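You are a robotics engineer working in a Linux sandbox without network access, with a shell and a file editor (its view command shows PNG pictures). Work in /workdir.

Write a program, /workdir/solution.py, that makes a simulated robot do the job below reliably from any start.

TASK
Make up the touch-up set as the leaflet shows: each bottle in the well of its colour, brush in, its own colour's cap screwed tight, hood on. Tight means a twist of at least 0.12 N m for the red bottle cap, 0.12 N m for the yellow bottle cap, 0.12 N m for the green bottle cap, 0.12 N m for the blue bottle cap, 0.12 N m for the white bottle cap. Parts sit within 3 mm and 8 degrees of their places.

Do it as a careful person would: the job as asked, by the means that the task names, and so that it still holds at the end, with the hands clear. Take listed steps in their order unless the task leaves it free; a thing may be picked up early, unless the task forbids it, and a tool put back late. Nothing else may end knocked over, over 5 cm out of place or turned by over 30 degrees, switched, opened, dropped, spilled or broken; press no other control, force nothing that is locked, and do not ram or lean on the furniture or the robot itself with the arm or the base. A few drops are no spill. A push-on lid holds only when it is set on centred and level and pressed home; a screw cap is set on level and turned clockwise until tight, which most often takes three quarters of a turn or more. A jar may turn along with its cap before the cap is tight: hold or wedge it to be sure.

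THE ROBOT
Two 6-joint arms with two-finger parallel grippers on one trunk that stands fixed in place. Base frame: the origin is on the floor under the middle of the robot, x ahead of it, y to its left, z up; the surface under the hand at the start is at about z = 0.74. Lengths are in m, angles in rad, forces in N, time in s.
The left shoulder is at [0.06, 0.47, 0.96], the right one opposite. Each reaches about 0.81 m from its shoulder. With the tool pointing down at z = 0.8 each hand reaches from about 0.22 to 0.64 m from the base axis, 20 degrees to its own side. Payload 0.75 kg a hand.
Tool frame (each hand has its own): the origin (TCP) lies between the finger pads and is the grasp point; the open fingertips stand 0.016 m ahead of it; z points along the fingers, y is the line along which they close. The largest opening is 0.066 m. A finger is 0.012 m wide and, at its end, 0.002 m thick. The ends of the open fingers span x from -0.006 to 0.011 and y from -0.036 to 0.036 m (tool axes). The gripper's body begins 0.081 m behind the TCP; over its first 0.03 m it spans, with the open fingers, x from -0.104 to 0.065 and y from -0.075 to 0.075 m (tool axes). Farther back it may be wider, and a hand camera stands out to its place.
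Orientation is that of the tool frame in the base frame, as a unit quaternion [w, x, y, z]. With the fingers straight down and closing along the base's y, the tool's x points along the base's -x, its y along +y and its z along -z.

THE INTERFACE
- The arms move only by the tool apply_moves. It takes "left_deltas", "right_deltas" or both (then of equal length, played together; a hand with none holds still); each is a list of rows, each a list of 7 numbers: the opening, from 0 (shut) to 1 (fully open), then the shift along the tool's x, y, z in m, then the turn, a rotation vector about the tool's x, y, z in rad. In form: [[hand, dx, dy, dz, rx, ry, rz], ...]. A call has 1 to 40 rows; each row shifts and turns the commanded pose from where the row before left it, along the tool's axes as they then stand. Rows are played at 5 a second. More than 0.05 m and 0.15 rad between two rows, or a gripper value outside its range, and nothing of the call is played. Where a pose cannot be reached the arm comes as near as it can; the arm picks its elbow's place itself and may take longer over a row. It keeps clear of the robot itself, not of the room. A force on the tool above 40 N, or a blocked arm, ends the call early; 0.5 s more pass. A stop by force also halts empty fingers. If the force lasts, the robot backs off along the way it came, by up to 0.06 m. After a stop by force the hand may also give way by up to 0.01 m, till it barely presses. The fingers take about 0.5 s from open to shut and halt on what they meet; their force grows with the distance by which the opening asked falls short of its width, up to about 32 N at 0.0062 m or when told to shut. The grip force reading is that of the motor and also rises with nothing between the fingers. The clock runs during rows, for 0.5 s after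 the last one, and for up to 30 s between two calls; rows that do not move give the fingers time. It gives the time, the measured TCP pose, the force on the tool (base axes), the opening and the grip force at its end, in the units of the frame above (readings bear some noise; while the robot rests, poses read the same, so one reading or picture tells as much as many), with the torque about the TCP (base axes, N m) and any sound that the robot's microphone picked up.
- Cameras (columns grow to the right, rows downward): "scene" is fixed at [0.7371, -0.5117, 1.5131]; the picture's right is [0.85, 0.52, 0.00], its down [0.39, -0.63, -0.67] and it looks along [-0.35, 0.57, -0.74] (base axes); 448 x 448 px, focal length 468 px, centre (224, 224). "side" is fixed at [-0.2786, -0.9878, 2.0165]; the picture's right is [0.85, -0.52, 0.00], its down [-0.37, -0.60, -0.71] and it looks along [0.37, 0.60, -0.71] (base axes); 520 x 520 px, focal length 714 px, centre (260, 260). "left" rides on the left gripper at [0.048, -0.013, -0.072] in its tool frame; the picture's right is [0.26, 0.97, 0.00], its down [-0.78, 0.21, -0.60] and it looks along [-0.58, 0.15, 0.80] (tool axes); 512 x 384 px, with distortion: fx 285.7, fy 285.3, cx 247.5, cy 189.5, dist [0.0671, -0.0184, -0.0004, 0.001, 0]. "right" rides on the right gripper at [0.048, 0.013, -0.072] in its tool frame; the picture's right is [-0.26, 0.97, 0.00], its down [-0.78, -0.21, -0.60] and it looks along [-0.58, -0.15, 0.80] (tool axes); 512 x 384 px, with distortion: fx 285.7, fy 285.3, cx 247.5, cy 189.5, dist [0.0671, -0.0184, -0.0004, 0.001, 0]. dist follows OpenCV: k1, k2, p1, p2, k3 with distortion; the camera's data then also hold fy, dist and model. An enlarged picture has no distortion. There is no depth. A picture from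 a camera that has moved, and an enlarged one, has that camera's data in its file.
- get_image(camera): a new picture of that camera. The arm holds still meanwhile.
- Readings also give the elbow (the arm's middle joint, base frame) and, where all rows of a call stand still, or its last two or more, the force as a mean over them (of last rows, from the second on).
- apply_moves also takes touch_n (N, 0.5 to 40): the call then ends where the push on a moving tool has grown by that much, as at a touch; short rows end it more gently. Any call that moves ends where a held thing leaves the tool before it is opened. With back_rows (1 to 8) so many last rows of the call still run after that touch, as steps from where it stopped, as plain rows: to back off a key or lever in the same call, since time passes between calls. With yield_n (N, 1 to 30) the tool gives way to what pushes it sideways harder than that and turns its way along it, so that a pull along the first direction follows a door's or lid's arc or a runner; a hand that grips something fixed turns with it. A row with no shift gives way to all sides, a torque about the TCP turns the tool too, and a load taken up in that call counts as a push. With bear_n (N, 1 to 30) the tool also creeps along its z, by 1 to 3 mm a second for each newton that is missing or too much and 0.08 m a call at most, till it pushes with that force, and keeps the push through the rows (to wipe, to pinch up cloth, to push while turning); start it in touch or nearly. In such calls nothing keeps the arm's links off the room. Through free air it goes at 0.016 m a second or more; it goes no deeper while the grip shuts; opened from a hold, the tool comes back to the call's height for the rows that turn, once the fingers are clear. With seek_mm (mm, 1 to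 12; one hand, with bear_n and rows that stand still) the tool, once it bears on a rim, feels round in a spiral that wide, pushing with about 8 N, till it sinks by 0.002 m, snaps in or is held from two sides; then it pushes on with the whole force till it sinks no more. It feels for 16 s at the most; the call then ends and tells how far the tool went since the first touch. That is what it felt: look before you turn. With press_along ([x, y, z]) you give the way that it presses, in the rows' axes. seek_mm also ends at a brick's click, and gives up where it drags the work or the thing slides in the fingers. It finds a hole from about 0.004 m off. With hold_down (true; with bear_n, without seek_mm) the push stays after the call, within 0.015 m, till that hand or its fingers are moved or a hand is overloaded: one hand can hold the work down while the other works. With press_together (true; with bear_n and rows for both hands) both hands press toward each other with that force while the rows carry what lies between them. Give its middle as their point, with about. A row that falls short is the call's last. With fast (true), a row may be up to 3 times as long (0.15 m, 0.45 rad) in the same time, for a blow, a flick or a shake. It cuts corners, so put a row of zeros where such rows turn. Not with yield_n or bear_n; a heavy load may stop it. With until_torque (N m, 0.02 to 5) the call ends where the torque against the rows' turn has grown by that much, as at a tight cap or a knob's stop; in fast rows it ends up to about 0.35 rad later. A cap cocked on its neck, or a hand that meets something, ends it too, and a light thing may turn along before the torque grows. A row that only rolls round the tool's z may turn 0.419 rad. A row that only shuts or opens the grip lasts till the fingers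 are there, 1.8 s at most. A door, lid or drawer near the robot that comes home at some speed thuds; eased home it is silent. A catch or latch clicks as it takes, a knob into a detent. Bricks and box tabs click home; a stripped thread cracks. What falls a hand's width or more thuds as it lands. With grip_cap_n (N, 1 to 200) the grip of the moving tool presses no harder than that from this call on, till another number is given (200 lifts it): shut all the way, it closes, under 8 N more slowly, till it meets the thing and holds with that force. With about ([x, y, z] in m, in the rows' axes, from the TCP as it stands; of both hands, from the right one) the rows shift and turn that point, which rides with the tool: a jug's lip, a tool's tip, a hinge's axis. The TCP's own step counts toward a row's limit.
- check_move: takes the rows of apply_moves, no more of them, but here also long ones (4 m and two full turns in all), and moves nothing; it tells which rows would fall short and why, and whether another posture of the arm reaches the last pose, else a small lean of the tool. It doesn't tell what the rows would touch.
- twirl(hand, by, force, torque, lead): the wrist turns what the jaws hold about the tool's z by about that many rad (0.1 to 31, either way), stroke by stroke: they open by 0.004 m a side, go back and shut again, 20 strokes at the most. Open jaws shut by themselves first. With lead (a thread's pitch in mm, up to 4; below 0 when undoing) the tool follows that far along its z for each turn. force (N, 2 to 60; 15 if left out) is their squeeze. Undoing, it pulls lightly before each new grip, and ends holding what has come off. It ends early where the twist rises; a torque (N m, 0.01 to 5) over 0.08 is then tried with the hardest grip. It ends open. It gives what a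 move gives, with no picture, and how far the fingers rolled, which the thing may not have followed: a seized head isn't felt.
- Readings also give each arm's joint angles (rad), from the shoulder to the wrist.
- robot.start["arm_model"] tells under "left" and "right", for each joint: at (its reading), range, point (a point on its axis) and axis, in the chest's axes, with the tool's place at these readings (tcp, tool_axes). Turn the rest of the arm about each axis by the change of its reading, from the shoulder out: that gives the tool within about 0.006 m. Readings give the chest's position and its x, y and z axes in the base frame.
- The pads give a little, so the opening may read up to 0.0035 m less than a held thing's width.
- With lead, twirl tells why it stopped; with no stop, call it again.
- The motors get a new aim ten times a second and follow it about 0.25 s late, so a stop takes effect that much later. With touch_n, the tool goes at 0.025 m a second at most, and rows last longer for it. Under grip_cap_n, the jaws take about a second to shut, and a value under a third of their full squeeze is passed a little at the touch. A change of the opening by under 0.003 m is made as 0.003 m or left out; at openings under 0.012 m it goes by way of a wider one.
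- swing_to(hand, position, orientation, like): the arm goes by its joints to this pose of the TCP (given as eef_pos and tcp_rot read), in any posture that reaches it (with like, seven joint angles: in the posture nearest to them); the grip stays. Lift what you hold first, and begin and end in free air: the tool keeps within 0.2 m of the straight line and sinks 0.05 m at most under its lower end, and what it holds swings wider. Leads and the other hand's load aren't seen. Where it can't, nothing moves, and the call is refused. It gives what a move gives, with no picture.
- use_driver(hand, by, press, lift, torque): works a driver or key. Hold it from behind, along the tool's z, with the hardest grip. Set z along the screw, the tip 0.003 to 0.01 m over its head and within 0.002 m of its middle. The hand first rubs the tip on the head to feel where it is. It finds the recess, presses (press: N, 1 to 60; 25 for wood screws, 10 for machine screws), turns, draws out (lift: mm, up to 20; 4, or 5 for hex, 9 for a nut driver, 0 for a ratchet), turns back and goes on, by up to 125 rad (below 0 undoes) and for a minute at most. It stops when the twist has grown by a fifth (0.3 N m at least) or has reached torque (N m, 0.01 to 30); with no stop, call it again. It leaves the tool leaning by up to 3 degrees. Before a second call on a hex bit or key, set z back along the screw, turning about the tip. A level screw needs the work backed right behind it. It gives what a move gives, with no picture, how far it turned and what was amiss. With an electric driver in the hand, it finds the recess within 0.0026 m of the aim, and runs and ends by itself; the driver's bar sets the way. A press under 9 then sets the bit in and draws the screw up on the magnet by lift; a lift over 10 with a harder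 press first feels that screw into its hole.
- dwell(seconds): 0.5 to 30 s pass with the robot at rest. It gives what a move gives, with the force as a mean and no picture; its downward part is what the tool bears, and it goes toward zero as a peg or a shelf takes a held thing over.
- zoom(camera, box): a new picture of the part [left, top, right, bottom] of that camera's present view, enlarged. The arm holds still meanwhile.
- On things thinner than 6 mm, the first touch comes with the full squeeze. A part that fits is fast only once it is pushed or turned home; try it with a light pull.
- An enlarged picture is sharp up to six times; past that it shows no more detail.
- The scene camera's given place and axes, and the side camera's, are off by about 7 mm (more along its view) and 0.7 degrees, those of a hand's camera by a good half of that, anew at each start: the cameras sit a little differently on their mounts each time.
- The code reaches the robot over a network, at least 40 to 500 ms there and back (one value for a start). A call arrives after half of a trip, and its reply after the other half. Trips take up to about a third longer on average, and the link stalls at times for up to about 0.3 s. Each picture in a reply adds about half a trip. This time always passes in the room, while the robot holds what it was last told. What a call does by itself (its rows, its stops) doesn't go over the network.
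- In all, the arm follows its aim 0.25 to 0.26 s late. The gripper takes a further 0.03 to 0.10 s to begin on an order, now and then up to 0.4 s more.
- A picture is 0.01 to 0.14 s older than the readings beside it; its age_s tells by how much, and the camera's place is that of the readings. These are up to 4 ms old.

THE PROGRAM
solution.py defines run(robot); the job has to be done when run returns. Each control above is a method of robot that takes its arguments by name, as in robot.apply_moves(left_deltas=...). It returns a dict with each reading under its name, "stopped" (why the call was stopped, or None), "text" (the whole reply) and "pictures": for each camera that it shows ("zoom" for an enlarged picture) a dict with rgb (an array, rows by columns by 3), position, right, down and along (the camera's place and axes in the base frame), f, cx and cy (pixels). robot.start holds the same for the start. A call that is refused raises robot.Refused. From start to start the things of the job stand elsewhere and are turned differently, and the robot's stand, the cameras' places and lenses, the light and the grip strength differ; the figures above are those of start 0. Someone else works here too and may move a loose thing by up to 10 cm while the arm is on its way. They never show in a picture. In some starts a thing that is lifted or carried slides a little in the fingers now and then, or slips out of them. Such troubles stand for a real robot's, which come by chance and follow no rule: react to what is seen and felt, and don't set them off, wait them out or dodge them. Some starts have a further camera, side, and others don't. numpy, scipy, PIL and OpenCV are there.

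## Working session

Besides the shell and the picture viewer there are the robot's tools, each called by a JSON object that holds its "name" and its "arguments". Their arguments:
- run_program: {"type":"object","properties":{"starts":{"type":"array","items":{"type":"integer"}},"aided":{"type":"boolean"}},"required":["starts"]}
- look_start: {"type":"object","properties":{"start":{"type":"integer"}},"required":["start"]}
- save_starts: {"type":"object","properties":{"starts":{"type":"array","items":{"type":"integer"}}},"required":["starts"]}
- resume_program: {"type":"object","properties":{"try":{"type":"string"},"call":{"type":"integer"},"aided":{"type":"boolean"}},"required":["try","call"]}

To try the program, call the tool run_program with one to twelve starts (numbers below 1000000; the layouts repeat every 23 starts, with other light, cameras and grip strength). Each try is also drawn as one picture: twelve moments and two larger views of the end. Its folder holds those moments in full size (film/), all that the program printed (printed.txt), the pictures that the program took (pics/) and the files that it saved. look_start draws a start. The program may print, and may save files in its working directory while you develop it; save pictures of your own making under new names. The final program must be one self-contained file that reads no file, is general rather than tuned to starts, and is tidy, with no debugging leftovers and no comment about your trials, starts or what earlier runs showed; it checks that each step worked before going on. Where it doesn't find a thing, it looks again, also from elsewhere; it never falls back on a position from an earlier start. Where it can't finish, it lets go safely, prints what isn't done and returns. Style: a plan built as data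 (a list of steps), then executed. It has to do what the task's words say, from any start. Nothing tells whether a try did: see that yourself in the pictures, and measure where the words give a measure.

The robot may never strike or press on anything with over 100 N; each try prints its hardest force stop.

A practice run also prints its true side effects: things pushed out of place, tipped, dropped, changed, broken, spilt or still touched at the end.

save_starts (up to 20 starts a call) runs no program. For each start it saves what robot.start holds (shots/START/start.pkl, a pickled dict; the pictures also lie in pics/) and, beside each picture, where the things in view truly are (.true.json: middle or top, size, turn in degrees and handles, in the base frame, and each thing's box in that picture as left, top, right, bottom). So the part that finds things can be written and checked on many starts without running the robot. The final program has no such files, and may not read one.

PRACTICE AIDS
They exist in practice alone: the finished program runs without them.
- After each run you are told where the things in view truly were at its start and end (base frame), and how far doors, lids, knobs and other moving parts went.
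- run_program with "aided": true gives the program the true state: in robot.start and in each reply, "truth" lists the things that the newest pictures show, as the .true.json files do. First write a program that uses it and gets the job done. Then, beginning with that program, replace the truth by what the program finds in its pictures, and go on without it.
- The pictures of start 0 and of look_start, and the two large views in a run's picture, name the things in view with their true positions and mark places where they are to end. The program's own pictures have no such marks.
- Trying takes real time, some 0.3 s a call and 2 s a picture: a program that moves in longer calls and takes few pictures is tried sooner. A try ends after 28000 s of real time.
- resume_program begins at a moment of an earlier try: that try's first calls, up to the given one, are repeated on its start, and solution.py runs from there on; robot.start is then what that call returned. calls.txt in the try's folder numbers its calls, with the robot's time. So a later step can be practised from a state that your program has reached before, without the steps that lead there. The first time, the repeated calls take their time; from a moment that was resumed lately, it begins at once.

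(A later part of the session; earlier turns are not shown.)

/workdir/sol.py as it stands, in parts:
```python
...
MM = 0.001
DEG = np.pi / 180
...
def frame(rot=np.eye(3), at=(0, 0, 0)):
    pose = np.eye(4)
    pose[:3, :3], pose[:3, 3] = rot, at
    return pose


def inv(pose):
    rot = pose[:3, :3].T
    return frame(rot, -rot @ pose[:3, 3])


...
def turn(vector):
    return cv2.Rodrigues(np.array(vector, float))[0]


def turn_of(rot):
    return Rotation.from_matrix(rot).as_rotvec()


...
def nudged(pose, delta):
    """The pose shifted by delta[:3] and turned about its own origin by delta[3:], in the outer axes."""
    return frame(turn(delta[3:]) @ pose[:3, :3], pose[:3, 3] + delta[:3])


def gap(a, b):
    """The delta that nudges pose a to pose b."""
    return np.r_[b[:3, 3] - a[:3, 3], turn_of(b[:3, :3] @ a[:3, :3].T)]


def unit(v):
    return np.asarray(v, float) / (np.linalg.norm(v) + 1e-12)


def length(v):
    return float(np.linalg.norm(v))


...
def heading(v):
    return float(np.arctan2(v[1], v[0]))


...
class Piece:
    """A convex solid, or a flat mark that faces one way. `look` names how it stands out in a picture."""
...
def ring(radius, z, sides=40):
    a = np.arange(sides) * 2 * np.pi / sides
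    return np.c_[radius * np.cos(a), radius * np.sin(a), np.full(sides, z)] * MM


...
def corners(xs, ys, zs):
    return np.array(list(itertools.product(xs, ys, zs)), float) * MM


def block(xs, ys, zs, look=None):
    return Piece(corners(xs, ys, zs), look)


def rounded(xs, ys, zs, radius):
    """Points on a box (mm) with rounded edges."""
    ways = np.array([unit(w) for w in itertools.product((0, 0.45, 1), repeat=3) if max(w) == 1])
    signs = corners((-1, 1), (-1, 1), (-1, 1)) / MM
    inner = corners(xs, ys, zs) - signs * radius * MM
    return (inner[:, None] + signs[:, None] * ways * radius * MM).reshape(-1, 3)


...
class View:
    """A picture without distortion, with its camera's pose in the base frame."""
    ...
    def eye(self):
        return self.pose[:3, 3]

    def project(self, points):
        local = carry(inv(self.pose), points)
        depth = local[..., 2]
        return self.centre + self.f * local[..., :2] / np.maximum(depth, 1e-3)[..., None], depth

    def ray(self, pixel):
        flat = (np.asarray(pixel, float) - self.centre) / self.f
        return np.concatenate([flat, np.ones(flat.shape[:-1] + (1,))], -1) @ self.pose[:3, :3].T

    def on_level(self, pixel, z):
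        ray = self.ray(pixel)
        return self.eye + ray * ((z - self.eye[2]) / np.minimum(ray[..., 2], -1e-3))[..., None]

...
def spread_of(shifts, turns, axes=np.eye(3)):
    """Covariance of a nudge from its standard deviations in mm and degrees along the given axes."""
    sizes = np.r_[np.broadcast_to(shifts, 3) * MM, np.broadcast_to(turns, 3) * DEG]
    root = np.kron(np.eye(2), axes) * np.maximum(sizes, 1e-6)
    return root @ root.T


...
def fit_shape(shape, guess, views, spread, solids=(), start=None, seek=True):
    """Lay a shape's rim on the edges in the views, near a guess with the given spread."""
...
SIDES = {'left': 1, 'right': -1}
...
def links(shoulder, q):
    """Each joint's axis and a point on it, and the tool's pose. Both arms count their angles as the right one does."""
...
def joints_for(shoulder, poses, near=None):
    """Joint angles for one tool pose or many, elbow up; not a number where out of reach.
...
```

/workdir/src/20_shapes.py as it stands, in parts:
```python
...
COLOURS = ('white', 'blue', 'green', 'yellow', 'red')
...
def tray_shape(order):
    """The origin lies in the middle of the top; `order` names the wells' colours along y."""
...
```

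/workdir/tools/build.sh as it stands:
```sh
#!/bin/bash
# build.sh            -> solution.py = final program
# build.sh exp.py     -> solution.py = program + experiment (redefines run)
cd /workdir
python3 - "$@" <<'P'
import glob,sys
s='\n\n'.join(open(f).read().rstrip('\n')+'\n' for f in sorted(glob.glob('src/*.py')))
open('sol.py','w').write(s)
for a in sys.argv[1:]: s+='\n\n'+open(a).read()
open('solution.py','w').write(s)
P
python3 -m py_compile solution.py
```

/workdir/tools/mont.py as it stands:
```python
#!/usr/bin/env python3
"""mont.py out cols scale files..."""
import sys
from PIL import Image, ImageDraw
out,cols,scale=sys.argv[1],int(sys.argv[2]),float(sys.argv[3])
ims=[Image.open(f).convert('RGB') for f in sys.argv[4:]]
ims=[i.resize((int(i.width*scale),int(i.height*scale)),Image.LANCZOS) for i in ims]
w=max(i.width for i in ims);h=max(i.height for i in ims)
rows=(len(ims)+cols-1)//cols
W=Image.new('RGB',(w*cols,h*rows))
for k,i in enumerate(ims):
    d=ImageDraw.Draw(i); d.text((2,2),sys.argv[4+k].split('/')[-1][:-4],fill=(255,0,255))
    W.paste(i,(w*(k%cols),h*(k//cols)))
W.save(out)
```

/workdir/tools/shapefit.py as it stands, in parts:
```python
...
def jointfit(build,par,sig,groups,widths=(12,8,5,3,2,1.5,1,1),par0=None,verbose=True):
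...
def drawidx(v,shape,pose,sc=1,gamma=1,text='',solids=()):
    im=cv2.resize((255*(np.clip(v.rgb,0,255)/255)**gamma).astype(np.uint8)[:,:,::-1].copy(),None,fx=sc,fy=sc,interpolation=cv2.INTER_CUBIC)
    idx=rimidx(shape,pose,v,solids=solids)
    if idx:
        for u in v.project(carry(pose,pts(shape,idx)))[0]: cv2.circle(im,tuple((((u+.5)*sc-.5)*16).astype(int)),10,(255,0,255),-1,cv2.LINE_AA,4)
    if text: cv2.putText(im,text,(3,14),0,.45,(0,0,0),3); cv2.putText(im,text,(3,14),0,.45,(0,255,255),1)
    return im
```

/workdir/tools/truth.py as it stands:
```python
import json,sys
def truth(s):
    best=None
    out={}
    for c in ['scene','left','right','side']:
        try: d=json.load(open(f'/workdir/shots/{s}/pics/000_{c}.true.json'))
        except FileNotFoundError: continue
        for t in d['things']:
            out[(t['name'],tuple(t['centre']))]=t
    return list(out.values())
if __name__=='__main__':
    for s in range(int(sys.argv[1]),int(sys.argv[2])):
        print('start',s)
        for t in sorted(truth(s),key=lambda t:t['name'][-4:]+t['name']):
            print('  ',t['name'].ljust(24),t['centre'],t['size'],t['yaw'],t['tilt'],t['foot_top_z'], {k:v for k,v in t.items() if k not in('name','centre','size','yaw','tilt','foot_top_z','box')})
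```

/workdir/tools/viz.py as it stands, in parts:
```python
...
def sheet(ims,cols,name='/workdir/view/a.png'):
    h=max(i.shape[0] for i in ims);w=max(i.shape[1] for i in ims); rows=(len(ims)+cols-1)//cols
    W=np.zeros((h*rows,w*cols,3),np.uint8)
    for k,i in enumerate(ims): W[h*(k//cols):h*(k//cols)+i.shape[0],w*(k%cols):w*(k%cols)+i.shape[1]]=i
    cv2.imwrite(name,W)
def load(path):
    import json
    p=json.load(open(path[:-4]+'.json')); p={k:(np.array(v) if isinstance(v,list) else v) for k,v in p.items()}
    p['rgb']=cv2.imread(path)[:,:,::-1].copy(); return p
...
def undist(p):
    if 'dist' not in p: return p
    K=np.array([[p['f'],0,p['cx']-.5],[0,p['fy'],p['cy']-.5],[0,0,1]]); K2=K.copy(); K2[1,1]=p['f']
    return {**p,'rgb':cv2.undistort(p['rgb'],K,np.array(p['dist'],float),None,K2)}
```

View /workdir/view/a.png

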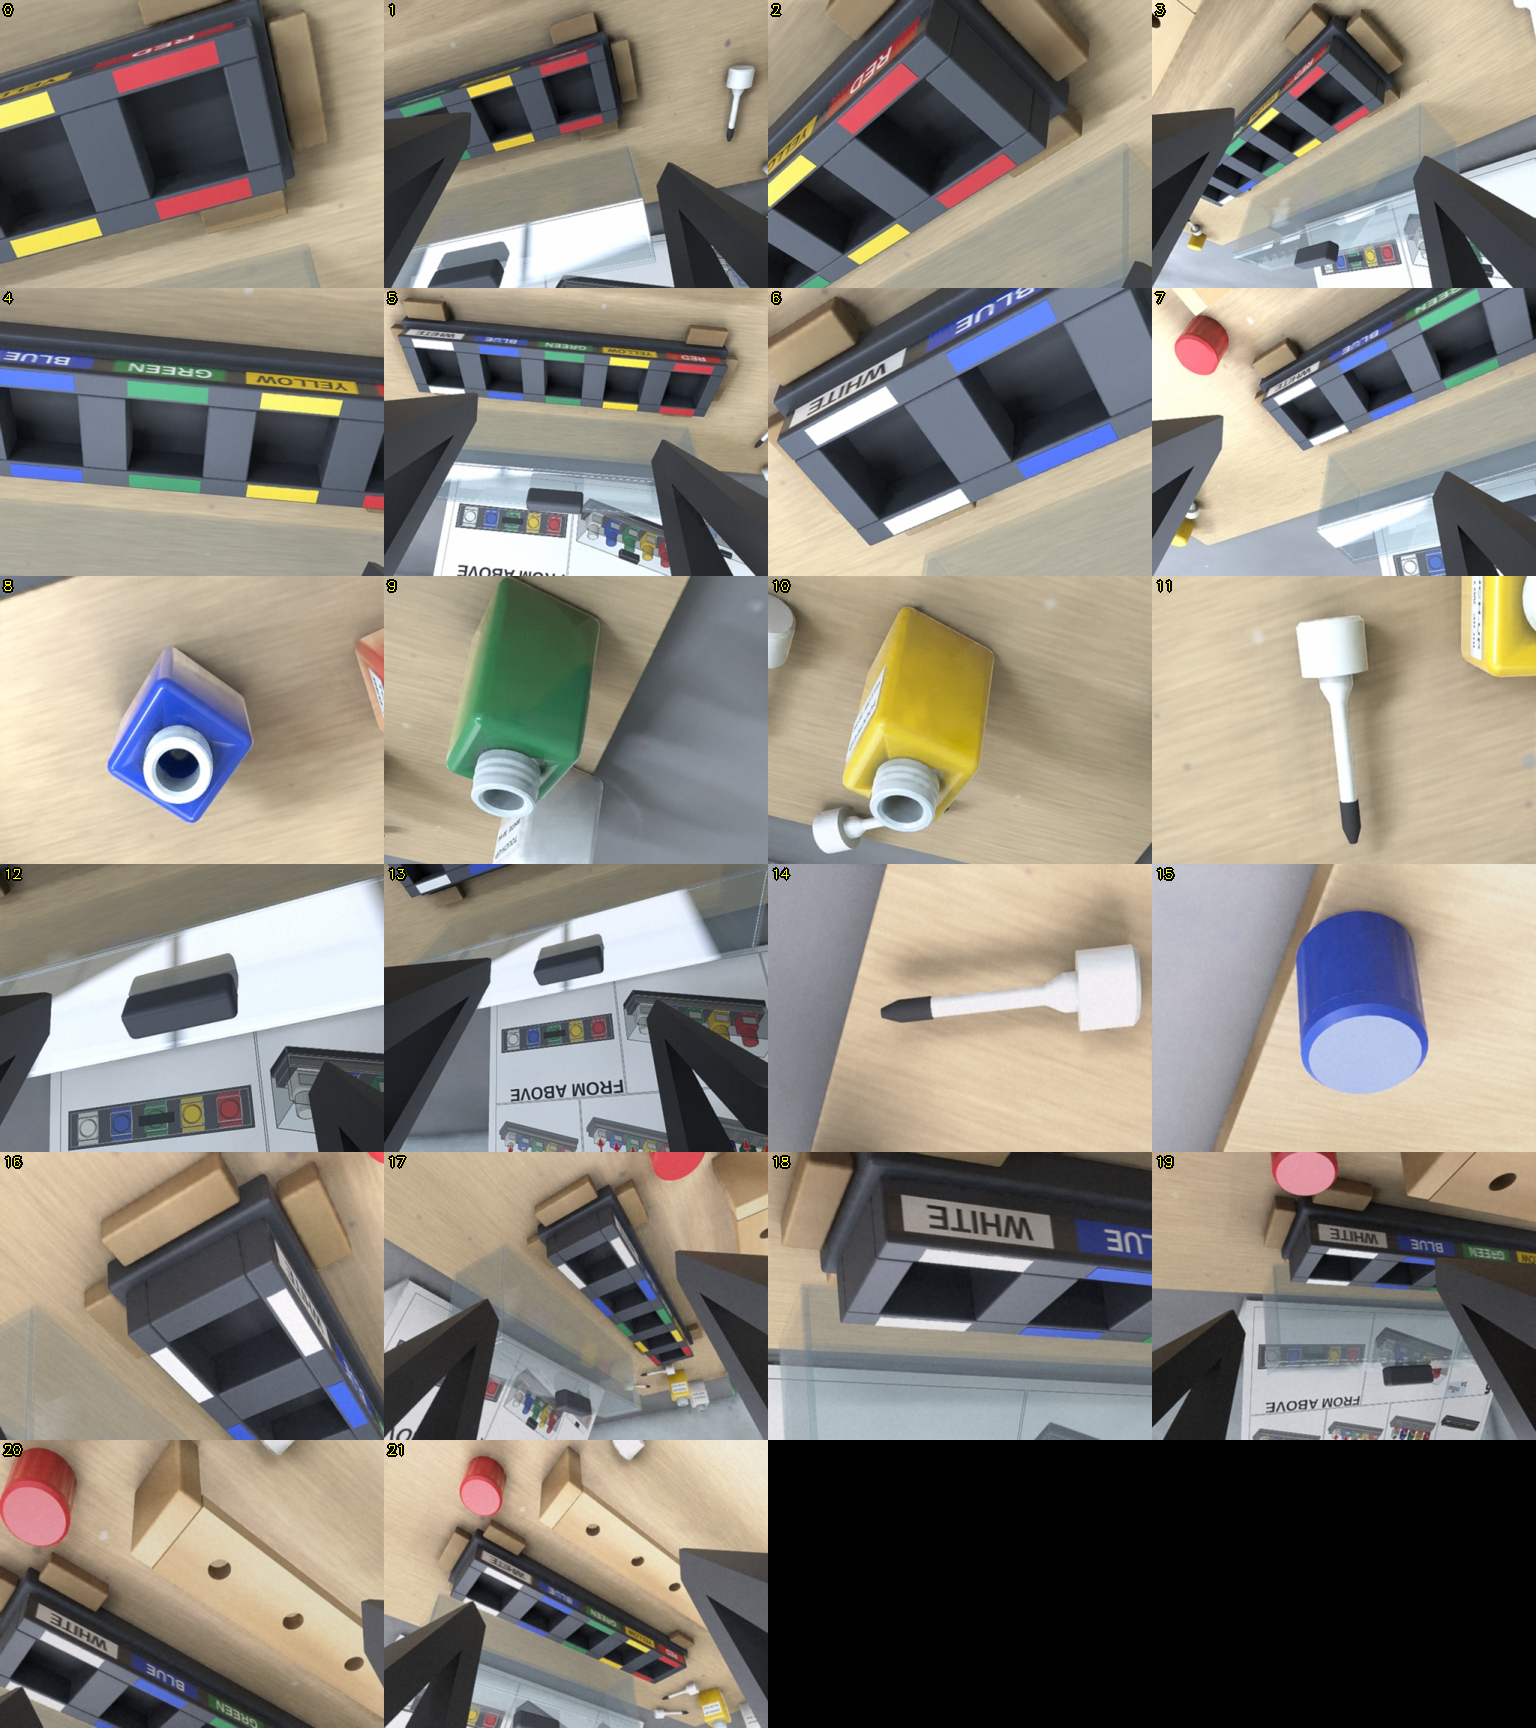

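```bash
cd /workdir && cat >> src/20_shapes.py <<'E'


def finger_shape(opening):
    """Both fingers in the tool frame, `opening` m apart."""
    wedge = np.vstack([corners((-1.9, 8.1), (0, 1.7), (16,)), corners((-21.2, 18.8), (25.7,), (-38,)),
                       corners((-25.5, 21.2), (6.5, 26.1), (-50,))])
    bulge = np.vstack([ring(9.55, y, 16)[:, [0, 2, 1]] + np.array([x, 0, z]) * MM
                       for x, z in ((-16.4, -51.3), (17.65, -49.5)) for y in (6.6, 26.1)])
    foot = corners((-19, 21), (6, 26), (-81, -58))
    return [Piece((points + Y * opening / 2) * (1, side, 1), look)
            for side in (1, -1) for points, look in ((wedge, 'dark'), (bulge, 'dark'), (foot, None))]
E
tools/build.sh
cat > /tmp/t1.py <<'E'
import sys; sys.path.insert(0,'/workdir/tools')
from shapefit import *; import pickle
from truth import truth
_,fg=pickle.load(open('/tmp/f4.pkl','rb'))
tray=tray_shape(COLOURS)
for k,p in enumerate(tray[2:]): p.look=COLOURS[k//2] if k//2 else 'bright'
groups=[]
for si,s in enumerate((3,16,18)):
    st,out=pickle.load(open(f'/workdir/runs/008_start{s}/shots.pkl','rb'))
    h=[t for t in truth(s) if 'hood' in t['name']][0]['centre']
    Tt=frame(at=[h[0]-0.085,h[1],0.784])
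    for o in out:
        if o[0]!='view': continue
        _,hand,r,p,cmd=o; v=View(p); g=fg[si*2+(hand=='right')]
        Mtold=g['views'][0][0].pose; Mtrue=inv(g['pose'])@Mtold
        F=v.told@inv(Mtrue); v.screens=[(x,F) for x in finger_shape(r[hand+'_finger_gap'])]
        f=fit_shape(tray,Tt,[v],spread_of(9,2.5)); f=fit_shape(tray[2:],f.pose,[v],spread_of(3,1.5))
        v.rgb=v.rgb.astype(np.float16)
        groups.append(dict(views=[(v,0)],pose=f.pose,pose0=f.pose,spread=spread_of(5,2),sup0=f.support,n=f.count,s=s,hand=hand,r=r,cmd=frame(cmd[1],cmd[0]),Mtold=Mtold,Mtrue=Mtrue,Tt=Tt))
print(len(groups),np.percentile([g['sup0'] for g in groups],[0,10,50,90]))
pickle.dump(groups,open('/tmp/t1.pkl','wb'))
E
time python3 /tmp/t1.py
cat > /tmp/t2.py <<'E'
import sys; sys.path.insert(0,'/workdir/tools')
from shapefit import *; import pickle
G=[g for g in pickle.load(open('/tmp/t1.pkl','rb')) if g['sup0']>.8 and g['n']>80][::3]
for g in G: g['views'][0][0].rgb=g['views'][0][0].rgb.astype(np.float32)
print(len(G))
par=dict(bx=24,by=126,bz=-.3,fx=29,fy=131,fz=-22,gz=-32,sa=17,sb=23.5,sy=15,w=16,ly=22,la=-4,lb=-14,lx=24.2)
def build(p,a):
    out=[block((-p['bx'],p['bx']),(-p['by'],p['by']),(p['fz'],p['bz']),'dark'),block((-p['fx'],p['fx']),(-p['fy'],p['fy']),(p['gz'],p['fz']),'dark')]
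    for k,c in enumerate(COLOURS):
        y=(k-2)*50; c=c if k else 'bright'
        for s in(1,-1): out.append(Piece(corners((s*p['sa'],s*p['sb']),(y-p['sy'],y+p['sy']),(0,)),c,Z))
        out.append(Piece(corners((-p['lx'],),(y-p['ly'],y+p['ly']),(p['la'],p['lb'])),c,-X))
    return out
sig={k:2 for k in par}
par=jointfit(build,par,sig,G,(4,3,2,1.5,1,1))
sheet([drawidx(g['views'][0][0],build(par,0),g['pose'],1,.7) for g in G[::4][:9]],3)
pickle.dump((par,G),open('/tmp/t2.pkl','wb'))
E
time python3 /tmp/t2.py
```

```text
576 [0.34   0.7064 0.8843 0.991 ]
134
4 sup 0.77
3 sup 0.815
2 sup 0.83
1.5 sup 0.833
1 sup 0.833
1 sup 0.834
{'bx': 23.79, 'by': 125.7, 'bz': -0.4, 'fx': 27.71, 'fy': 129.49, 'fz': -18.55, 'gz': -29.23, 'sa': 16.22, 'sb': 23.3, 'sy': 15.13, 'w': 16.0, 'ly': 21.07, 'la': -3.03, 'lb': -13.09, 'lx': 24.25}
sd {'bx': 0.05, 'by': 0.07, 'bz': 0.06, 'fx': 0.04, 'fy': 0.09, 'fz': 0.2, 'gz': 0.09, 'sa': 0.02, 'sb': 0.03, 'sy': 0.02, 'w': 2.0, 'ly': 0.05, 'la': 0.07, 'lb': 0.07, 'lx': 0.04}
real	0m31.546s
user	0m57.670s
sys	0m2.714s

real	0m13.100s
user	0m12.537s
sys	0m0.857s
```

View /workdir/view/a.png

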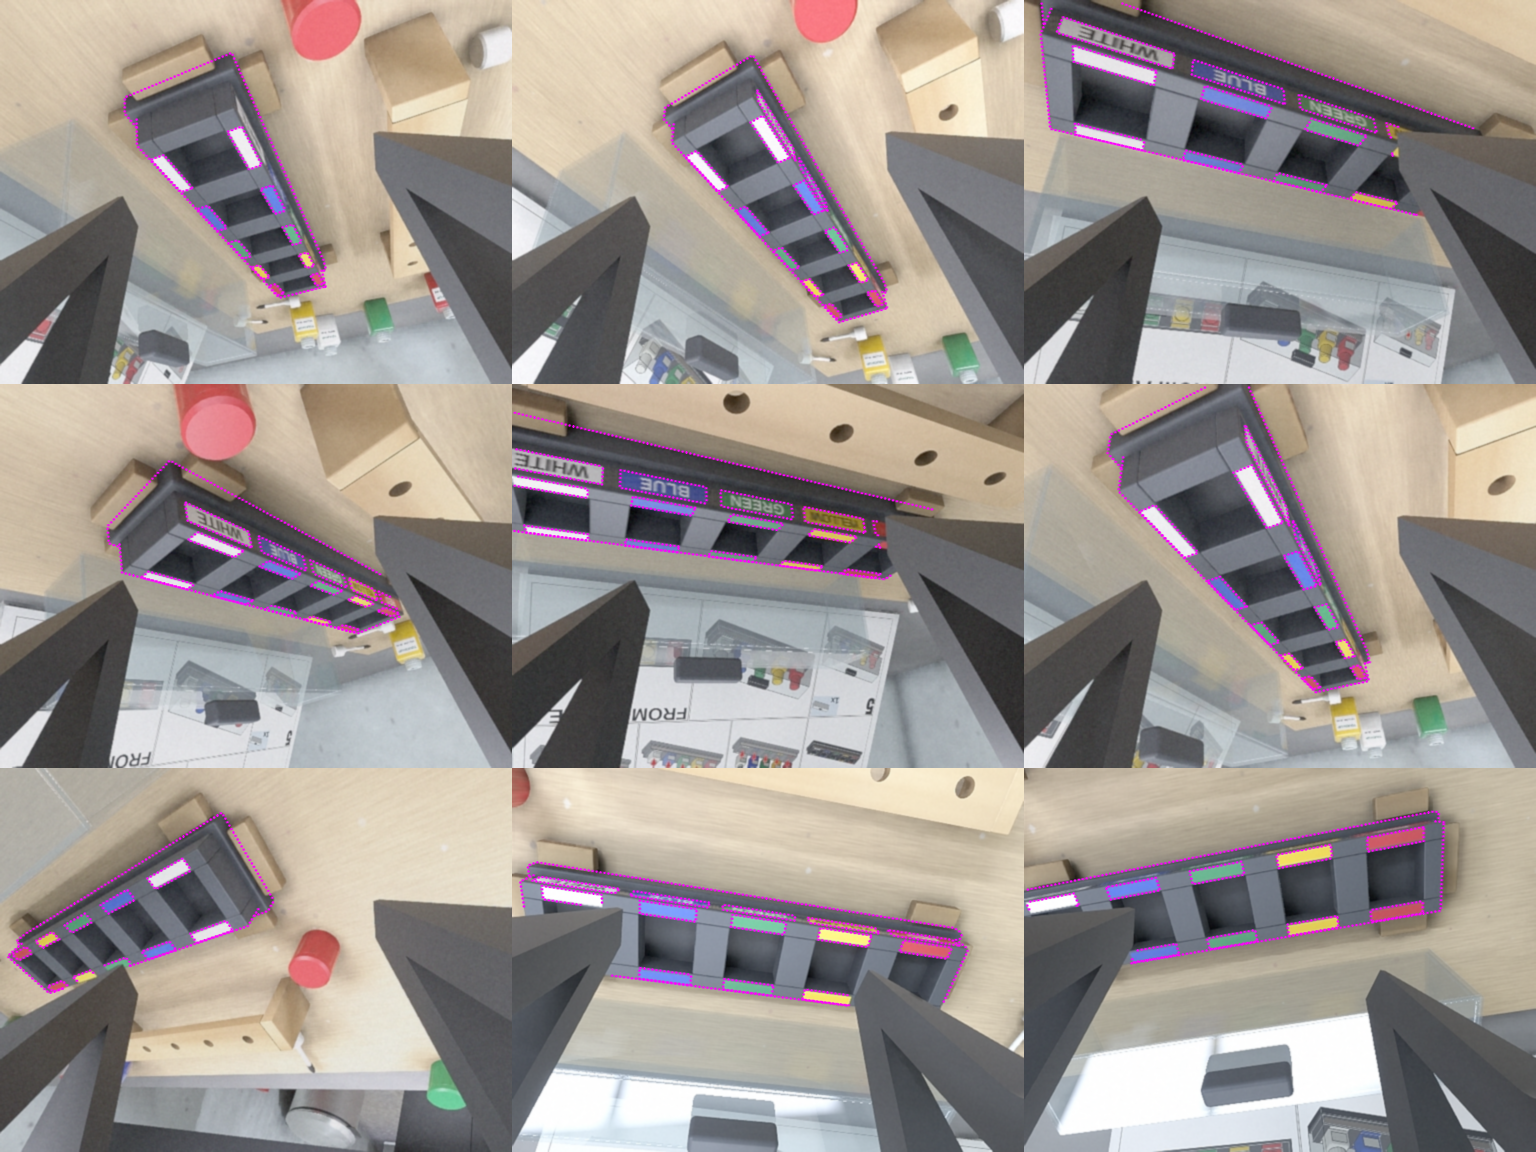

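```bash
cd /workdir && cat > /tmp/t3.py <<'E'
import sys; sys.path.insert(0,'/workdir/tools')
from shapefit import *; import pickle
tp,G=pickle.load(open('/tmp/t2.pkl','rb'))
for g in G: v=g['views'][0][0]; v.pose=inv(g['pose'])@v.pose; v.screens=[(p,inv(g['pose'])@F) for p,F in v.screens]; g['pose']=np.eye(4)
pickle.dump(G,open('/tmp/t3.pkl','wb'))
S=G[::4][:9]
def tri(obs):
    A=np.zeros((3,3));b=np.zeros(3)
    for k,(u,w) in obs:
        v=S[k]['views'][0][0]; d=unit(v.ray((u%512,w%384))); M=np.eye(3)-np.outer(d,d); A+=M;b+=M@v.eye
    P=np.linalg.solve(A,b); return (P/MM).round(1),[round(length(S[k]['views'][0][0].project(P)[0]-(u%512,w%384)),1) for k,(u,w) in obs]
print('hole0',tri([(1,(949,111)),(3,(400,488)),(4,(736,402)),(5,(1502,484)),(6,(248,1040))]))
print('hole1',tri([(4,(841,433)),(6,(211,1044))]))
print('hole2',tri([(4,(926,458)),(6,(178,1046))]))
print('handle',tri([(0,(163,348)),(1,(712,357)),(2,(1262,321)),(3,(232,710)),(4,(707,670)),(5,(1172,748)),(8,(1247,1082))]))
print('legcorner',tri([(0,(391,119)),(1,(905,79)),(3,(350,504)),(5,(1448,456))]))
print('legcorner2',tri([(0,(463,90)),(1,(978,49)),(3,(418,440))]))
print('legfoot',tri([(0,(364,40)),(1,(877,24)),(3,(300,398)),(5,(1434,400))]))
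print('redcap',tri([(0,(325,27)),(3,(217,428)),(6,(311,966))]))
E
python3 /tmp/t3.py; python3 tools/truth.py 3 4 | grep -E "red bottle cap|hood"
```

```text
hole0 (array([-103.5,  -60.2,    3.4]), [16.5, 20.5, 83.1, 18.4, 14.6])
hole1 (array([-110.1,  -15.8,   12.2]), [46.7, 17.2])
hole2 (array([-109.6,   22.6,   12.9]), [36.4, 14.6])
handle (array([85.4, -0.2, 58.9]), [0.9, 0.4, 1.5, 1.0, 1.0, 1.0, 1.0])
legcorner (array([ -84.5, -105.6,   17.8]), [5.3, 10.6, 18.3, 12.3])
legcorner2 (array([-113.6, -104.5,   14.4]), [5.4, 2.6, 8.1])
legfoot (array([ -85. , -111.3,  -19.9]), [11.6, 10.8, 8.4, 40.1])
redcap (array([ -66.1, -141.2,   -7.4]), [2.6, 3.6, 3.1])
   red bottle cap           [0.418, -0.011, 0.765] [0.026, 0.026, 0.027] 168.0 0 [0.752, 0.779] {}
   clear hood               [0.57, 0.13, 0.801] [0.26, 0.056, 0.099] -90.0 0 [0.752, 0.851] {}
```

```bash
cd /workdir && cat > /tmp/t4.py <<'E'
import sys; sys.path.insert(0,'/workdir/tools')
from shapefit import *; import pickle
G=pickle.load(open('/tmp/t3.pkl','rb'))
par=dict(ra=-115,rb=-85,ry=105,rl=115,rt=14,ru=6,lt=16,hp=42,hr=4,hx=-100,ea=130.5,eb=140.5,ex=20,ca=28.5,cb=38.5,c0=90,c1=120,ct=-22,b=-30,gx=85,gw=6,gl=20,g0=55,g1=68)
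def build(p,a):
    out=[block((p['ra'],p['rb']),(-p['ry'],p['ry']),(p['ru'],p['rt']),'edge')]
    for s in(1,-1):
        out.append(block((p['ra'],p['rb']),(s*p['ry'],s*p['rl']),(p['b'],p['lt']),'edge'))
        out.append(block((-p['ex'],p['ex']),(s*p['ea'],s*p['eb']),(p['b'],p['ct']),'edge'))
        for t in(1,-1): out.append(block((t*p['ca'],t*p['cb']),(s*p['c0'],s*p['c1']),(p['b'],p['ct']),'edge'))
    for k in range(5): out.append(Piece(ring(p['hr'],p['rt']+.05,16)+np.array([p['hx'],(k-2)*p['hp'],0])*MM,'dark',Z))
    out.append(block((-24,24),(-126,126),(-30,0)));out.append(block((-28,28),(-130,130),(-30,-20)))
    return out
if __name__=='__main__':
    sheet([drawidx(g['views'][0][0],build(par,0),g['pose'],1,1.3) for g in G[::4][:9]],3)
E
python3 /tmp/t4.py
```

```text
(no output)
```

View /workdir/view/a.png

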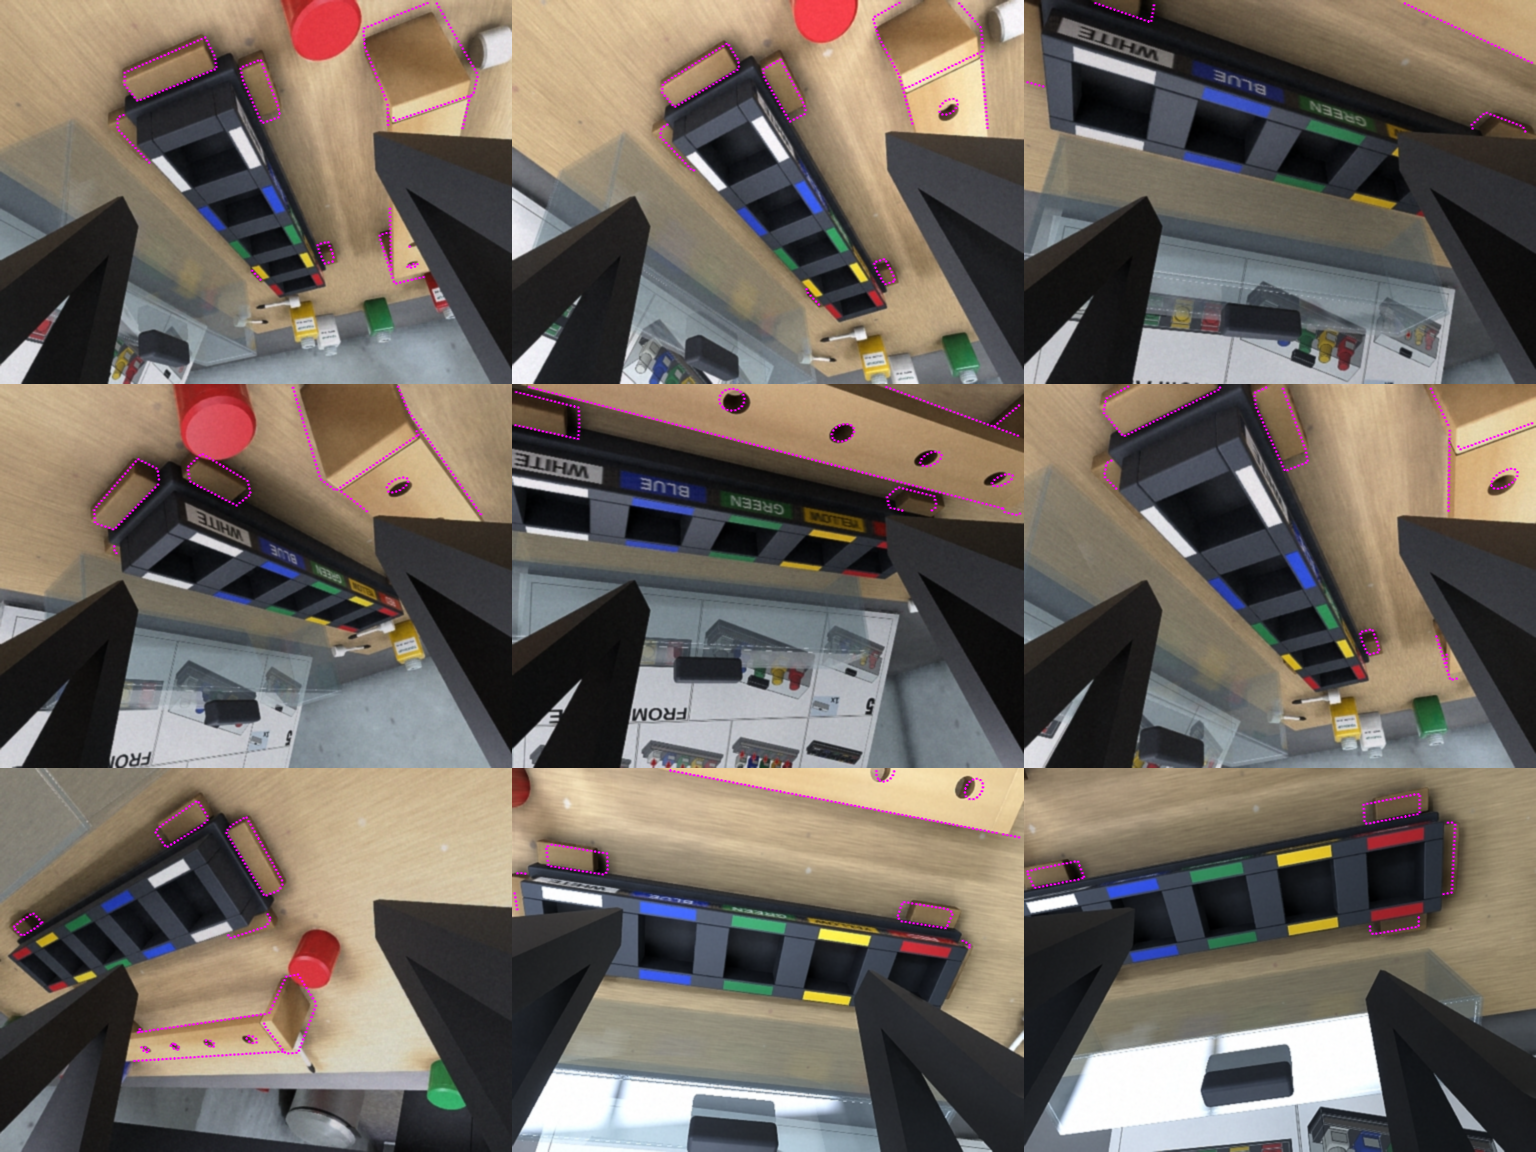

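```bash
cd /workdir && cat > /tmp/t5.py <<'E'
import sys; sys.path.insert(0,'/tmp')
from t4 import *
for g in G: g['pose0']=np.eye(4); g['spread']=spread_of(.3,.15)
par.update(c0=95,c1=125,ca=28.5,cb=39.5,ct=-21,ry=100,rl=110,lt=14,rt=14,hp=41,bx0=-200,bx1=130,by=360)
def b2(p,a):
    out=build(p,a)
    out.append(Piece(rounded((p['gx']-p['gw'],p['gx']+p['gw']),(-p['gl'],p['gl']),(p['g0'],p['g1']),2),'dark'))
    return out
sig={k:3 for k in par}
par=jointfit(b2,par,sig,[g for g in G if g['s']==18]+[g for g in G if g['s']==3][:30],(6,4,3,2,1.5,1),verbose=False)
sheet([drawidx(g['views'][0][0],b2(par,0),g['pose'],1,1.3) for g in G[::4][:6]],3)
E
python3 /tmp/t5.py
```

```text
{'ra': -114.76, 'rb': -84.85, 'ry': 100.48, 'rl': 109.64, 'rt': 13.73, 'ru': 5.72, 'lt': 13.24, 'hp': 40.02, 'hr': 4.29, 'hx': -99.83, 'ea': 131.24, 'eb': 142.64, 'ex': 19.67, 'ca': 29.24, 'cb': 40.71, 'c0': 95.24, 'c1': 124.62, 'ct': -21.34, 'b': -30.08, 'gx': 84.85, 'gw': 6.57, 'gl': 24.58, 'g0': 51.22, 'g1': 68.58, 'bx0': -200.0, 'bx1': 130.0, 'by': 360.0}
sd {'ra': 0.06, 'rb': 0.05, 'ry': 0.14, 'rl': 0.1, 'rt': 0.08, 'ru': 0.12, 'lt': 0.17, 'hp': 0.04, 'hr': 0.03, 'hx': 0.06, 'ea': 0.08, 'eb': 0.09, 'ex': 0.09, 'ca': 0.07, 'cb': 0.06, 'c0': 0.09, 'c1': 0.09, 'ct': 0.1, 'b': 0.11, 'gx': 0.13, 'gw': 0.12, 'gl': 0.1, 'g0': 0.12, 'g1': 0.14, 'bx0': 3.0, 'bx1': 3.0, 'by': 3.0}
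```

View /workdir/view/a.png

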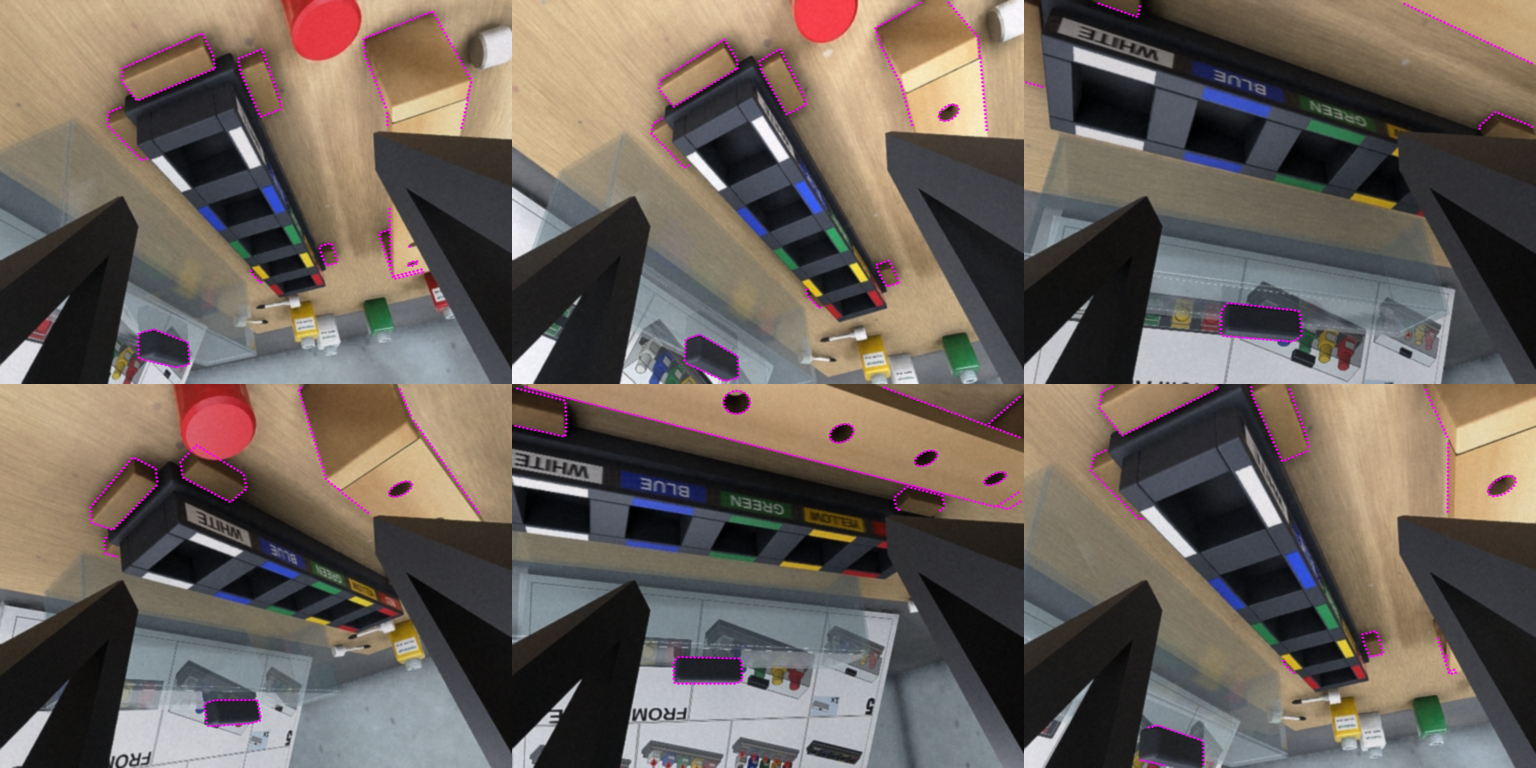

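```bash
cd /workdir
cat > /tmp/b1.py <<'E'
import sys; sys.path.insert(0,'/workdir/tools')
from shapefit import *; import pickle
st=pickle.load(open('shots/0/start.pkl','rb'))
V={k:View(undist(p)) for k,p in st['pictures'].items()}
T=np.array([.485,.03,.782])
def lv(c,u,v,z,o=(0,0)): return ((V[c].on_level(((u-o[0])/1.5,(v-o[1])/1.5),z)-T)/MM).round()
print(lv('scene',97,523,.752),lv('scene',567,270,.752),lv('side',1435,500,.752,(780,0)),lv('side',1262,595,.752,(780,0)))
print('leaflet foot',lv('side',1390,437,.74,(780,0)),lv('side',1480,403,.74,(780,0)),lv('scene',432,578,.74))
print('table',lv('scene',435,135,.74),lv('side',955,250,.74,(780,0)),lv('side',1295,132,.74,(780,0)),lv('side',1500,770,.74,(780,0)))
for y in(-120,-140,-160):
  for c,u,v in(('side',1494-780,287),):
    d=V[c].ray((u/1.5,v/1.5)); P=V[c].eye+d*((T[1]+y*MM-V[c].eye[1])/d[1]); print(y,((P-T)/MM).round())
E
python3 /tmp/b1.py; python3 tools/mont.py view/a.png 4 0.85 shots/{1,4,6,15,22,5,2,9}/pics/000_scene.png
```

```text
[-190. -358.  -30.] [136. 354. -30.] [ 113. -355.  -30.] [-208. -358.  -30.]
leaflet foot [ 146. -212.  -42.] [ 323. -230.  -42.] [ 175. -206.  -42.]
table [-223.  614.  -42.] [-255.  606.  -42.] [555. 605. -42.] [ -98. -717.  -42.]
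-120 [ 422. -120.   86.]
-140 [ 396. -140.  112.]
-160 [ 369. -160.  137.]
```

View /workdir/view/a.png

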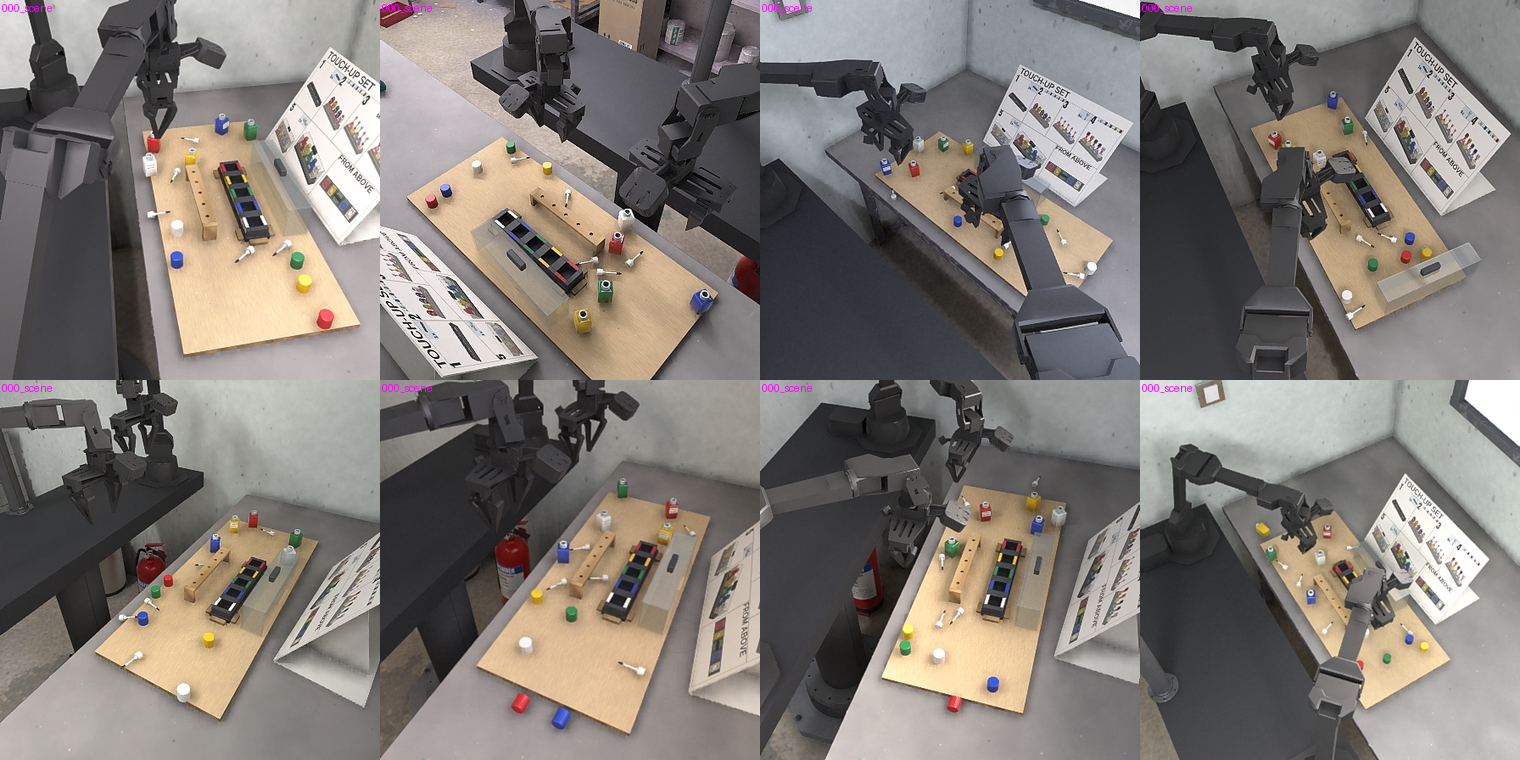

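```bash
cd /workdir && cat > /tmp/b2.py <<'E'
import sys; sys.path.insert(0,'/workdir/tools')
from shapefit import *; import pickle
from truth import truth
par=dict(x0=-200,x1=125,y0=-357,y1=357,lx=160,ly0=-212,ly1=212,tx=310,tz=215,t0=-235)
def build(p,a):
    out=[block((p['x0'],p['x1']),(p['y0'],p['y1']),(-42,-30),'yellow'),
         Piece(np.array([(x,y,z) for x,z in((p['lx'],-42),(p['tx'],p['tz'])) for y in(p['ly0'],p['ly1'])])*MM,'bright',unit([-1,0,.5])),
         block((-24,24),(-126,126),(-30,0),'dark')]
    return out
G=[]
for s in(0,1,3,5,6,7,8,9,10,11,12,13,14,16,17,18,20,21,22):
    st=pickle.load(open(f'shots/{s}/start.pkl','rb'))
    h=[t for t in truth(s) if 'hood' in t['name']]
    if not h: continue
    h=h[0]['centre']; T=frame(at=[h[0]-.085,h[1],.782])
    for c in('scene','side'):
        if c not in st['pictures']: continue
        v=View(st['pictures'][c]); f=fit_shape(build(par,0),T,[v],spread_of(9,.7))
        G.append(dict(views=[(v,0)],pose=f.pose,pose0=T,spread=spread_of(10,.6)))
par=jointfit(build,par,{k:20 for k in par},G,(8,8,6,6,4,4,3,2,1.5,1),verbose=False)
sheet([drawidx(g['views'][0][0],build(par,0),g['pose'],1,1) for g in G[:3]],3)
E
python3 /tmp/b2.py
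```

```text
{'x0': -198.31, 'x1': 119.32, 'y0': -358.57, 'y1': 360.05, 'lx': 174.44, 'ly0': -208.74, 'ly1': 192.35, 'tx': 307.44, 'tz': 217.37, 't0': -235.0}
sd {'x0': 0.44, 'x1': 0.38, 'y0': 0.78, 'y1': 0.81, 'lx': 0.57, 'ly0': 1.11, 'ly1': 0.95, 'tx': 0.85, 'tz': 0.95, 't0': 20.0}
```

View /workdir/view/a.png

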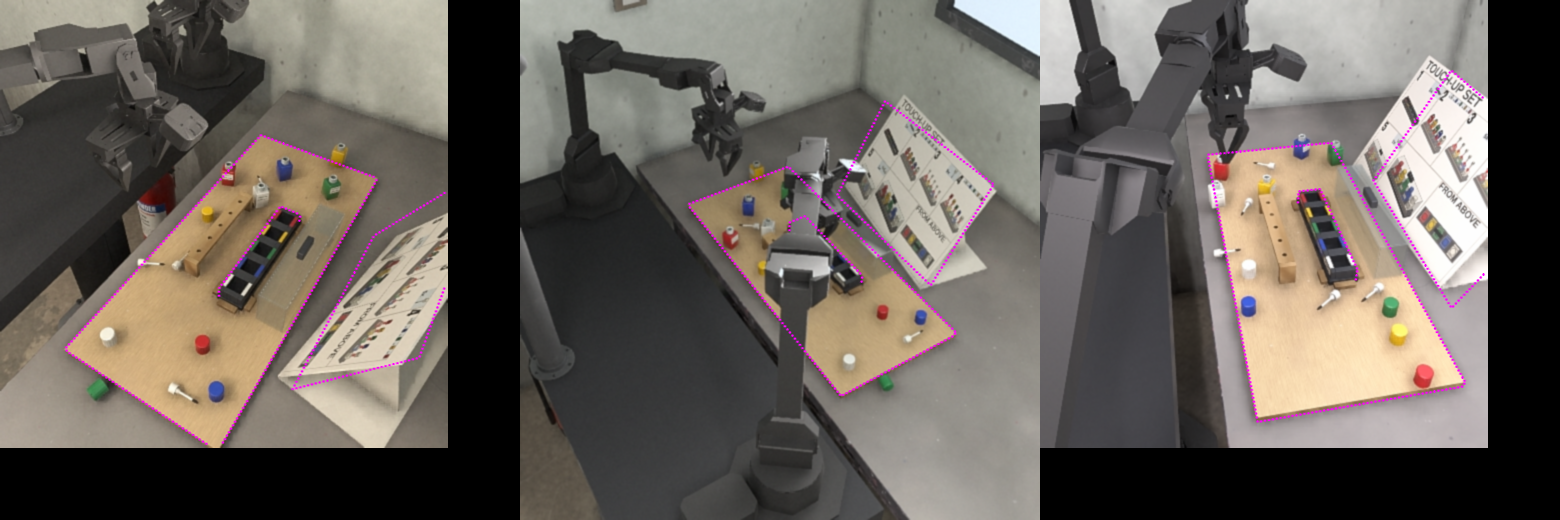

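```bash
cd /workdir
cat > /tmp/e_arm.py <<'E'
import pickle
def run(robot):
    rng=np.random.default_rng(int(robot.start['left_eef_pos'][0]*1e4))
    log=[]
    sh={s:np.array([0.06,0.47*SIDES[s],0.96]) for s in SIDES}
    cmd={}
    def rows(a,b,n):
        out=[]
        for k in range(n):
            p=nudged(a,gap(a,b)*k/n); q=nudged(a,gap(a,b)*(k+1)/n); d=inv(p)@q
            out.append([0.5,*map(float,d[:3,3]),*map(float,turn_of(d[:3,:3]))])
        return out
    for (x,y,z,tilt) in ((0.30,0.30,0.93,0),(0.48,0.28,0.93,0),(0.52,0.16,0.95,40),(0.40,0.2,0.95,-20)):
        qc={}
        for s in SIDES:
            p=np.array([x,y*SIDES[s],z]); az=heading(p-sh[s])
            T=frame(turn(Z*az)@turn(-Y*tilt*DEG)@np.diag([-1.,1,-1])@turn(Z*0.4),p)
            if s not in cmd:
                w=Rotation.from_matrix(T[:3,:3]).as_quat()
                r=robot.swing_to(hand=s,position=p.tolist(),orientation=[w[3],*w[:3]])
            else:
                r=robot.apply_moves(**{s+'_deltas':rows(cmd[s],T,10)})
            cmd[s]=T; qc[s]=joints_for(sh[s],T)
        log.append(('big',dict(qc),{k:v for k,v in r.items() if k not in('pictures','text')}))
        r=robot.dwell(seconds=1); log.append(('dwell',dict(qc),{k:v for k,v in r.items() if k not in('pictures','text')}))
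        seq=[.006]*8+[-.006]*14+[.002]*4+[.03,-.03,.05,-.002,-.02]
        sg={s:rng.choice([-1,1],6) for s in SIDES}
        for d in seq:
            kw={}
            for s in SIDES:
                qc[s]=qc[s]+d*sg[s]*np.array([.3,1,1,1,1,1]); T=links(sh[s],qc[s])[2]; kw[s+'_deltas']=rows(cmd[s],T,1); cmd[s]=T
            r=robot.apply_moves(**kw); log.append(('step',dict(qc),{k:v for k,v in r.items() if k not in('pictures','text')}))
        for _ in range(3):
            r=robot.dwell(seconds=1); log.append(('dwell',dict(qc),{k:v for k,v in r.items() if k not in('pictures','text')}))
    pickle.dump(log,open('arm.pkl','wb'))
E
tools/build.sh /tmp/e_arm.py
```

```text
(no output)
```

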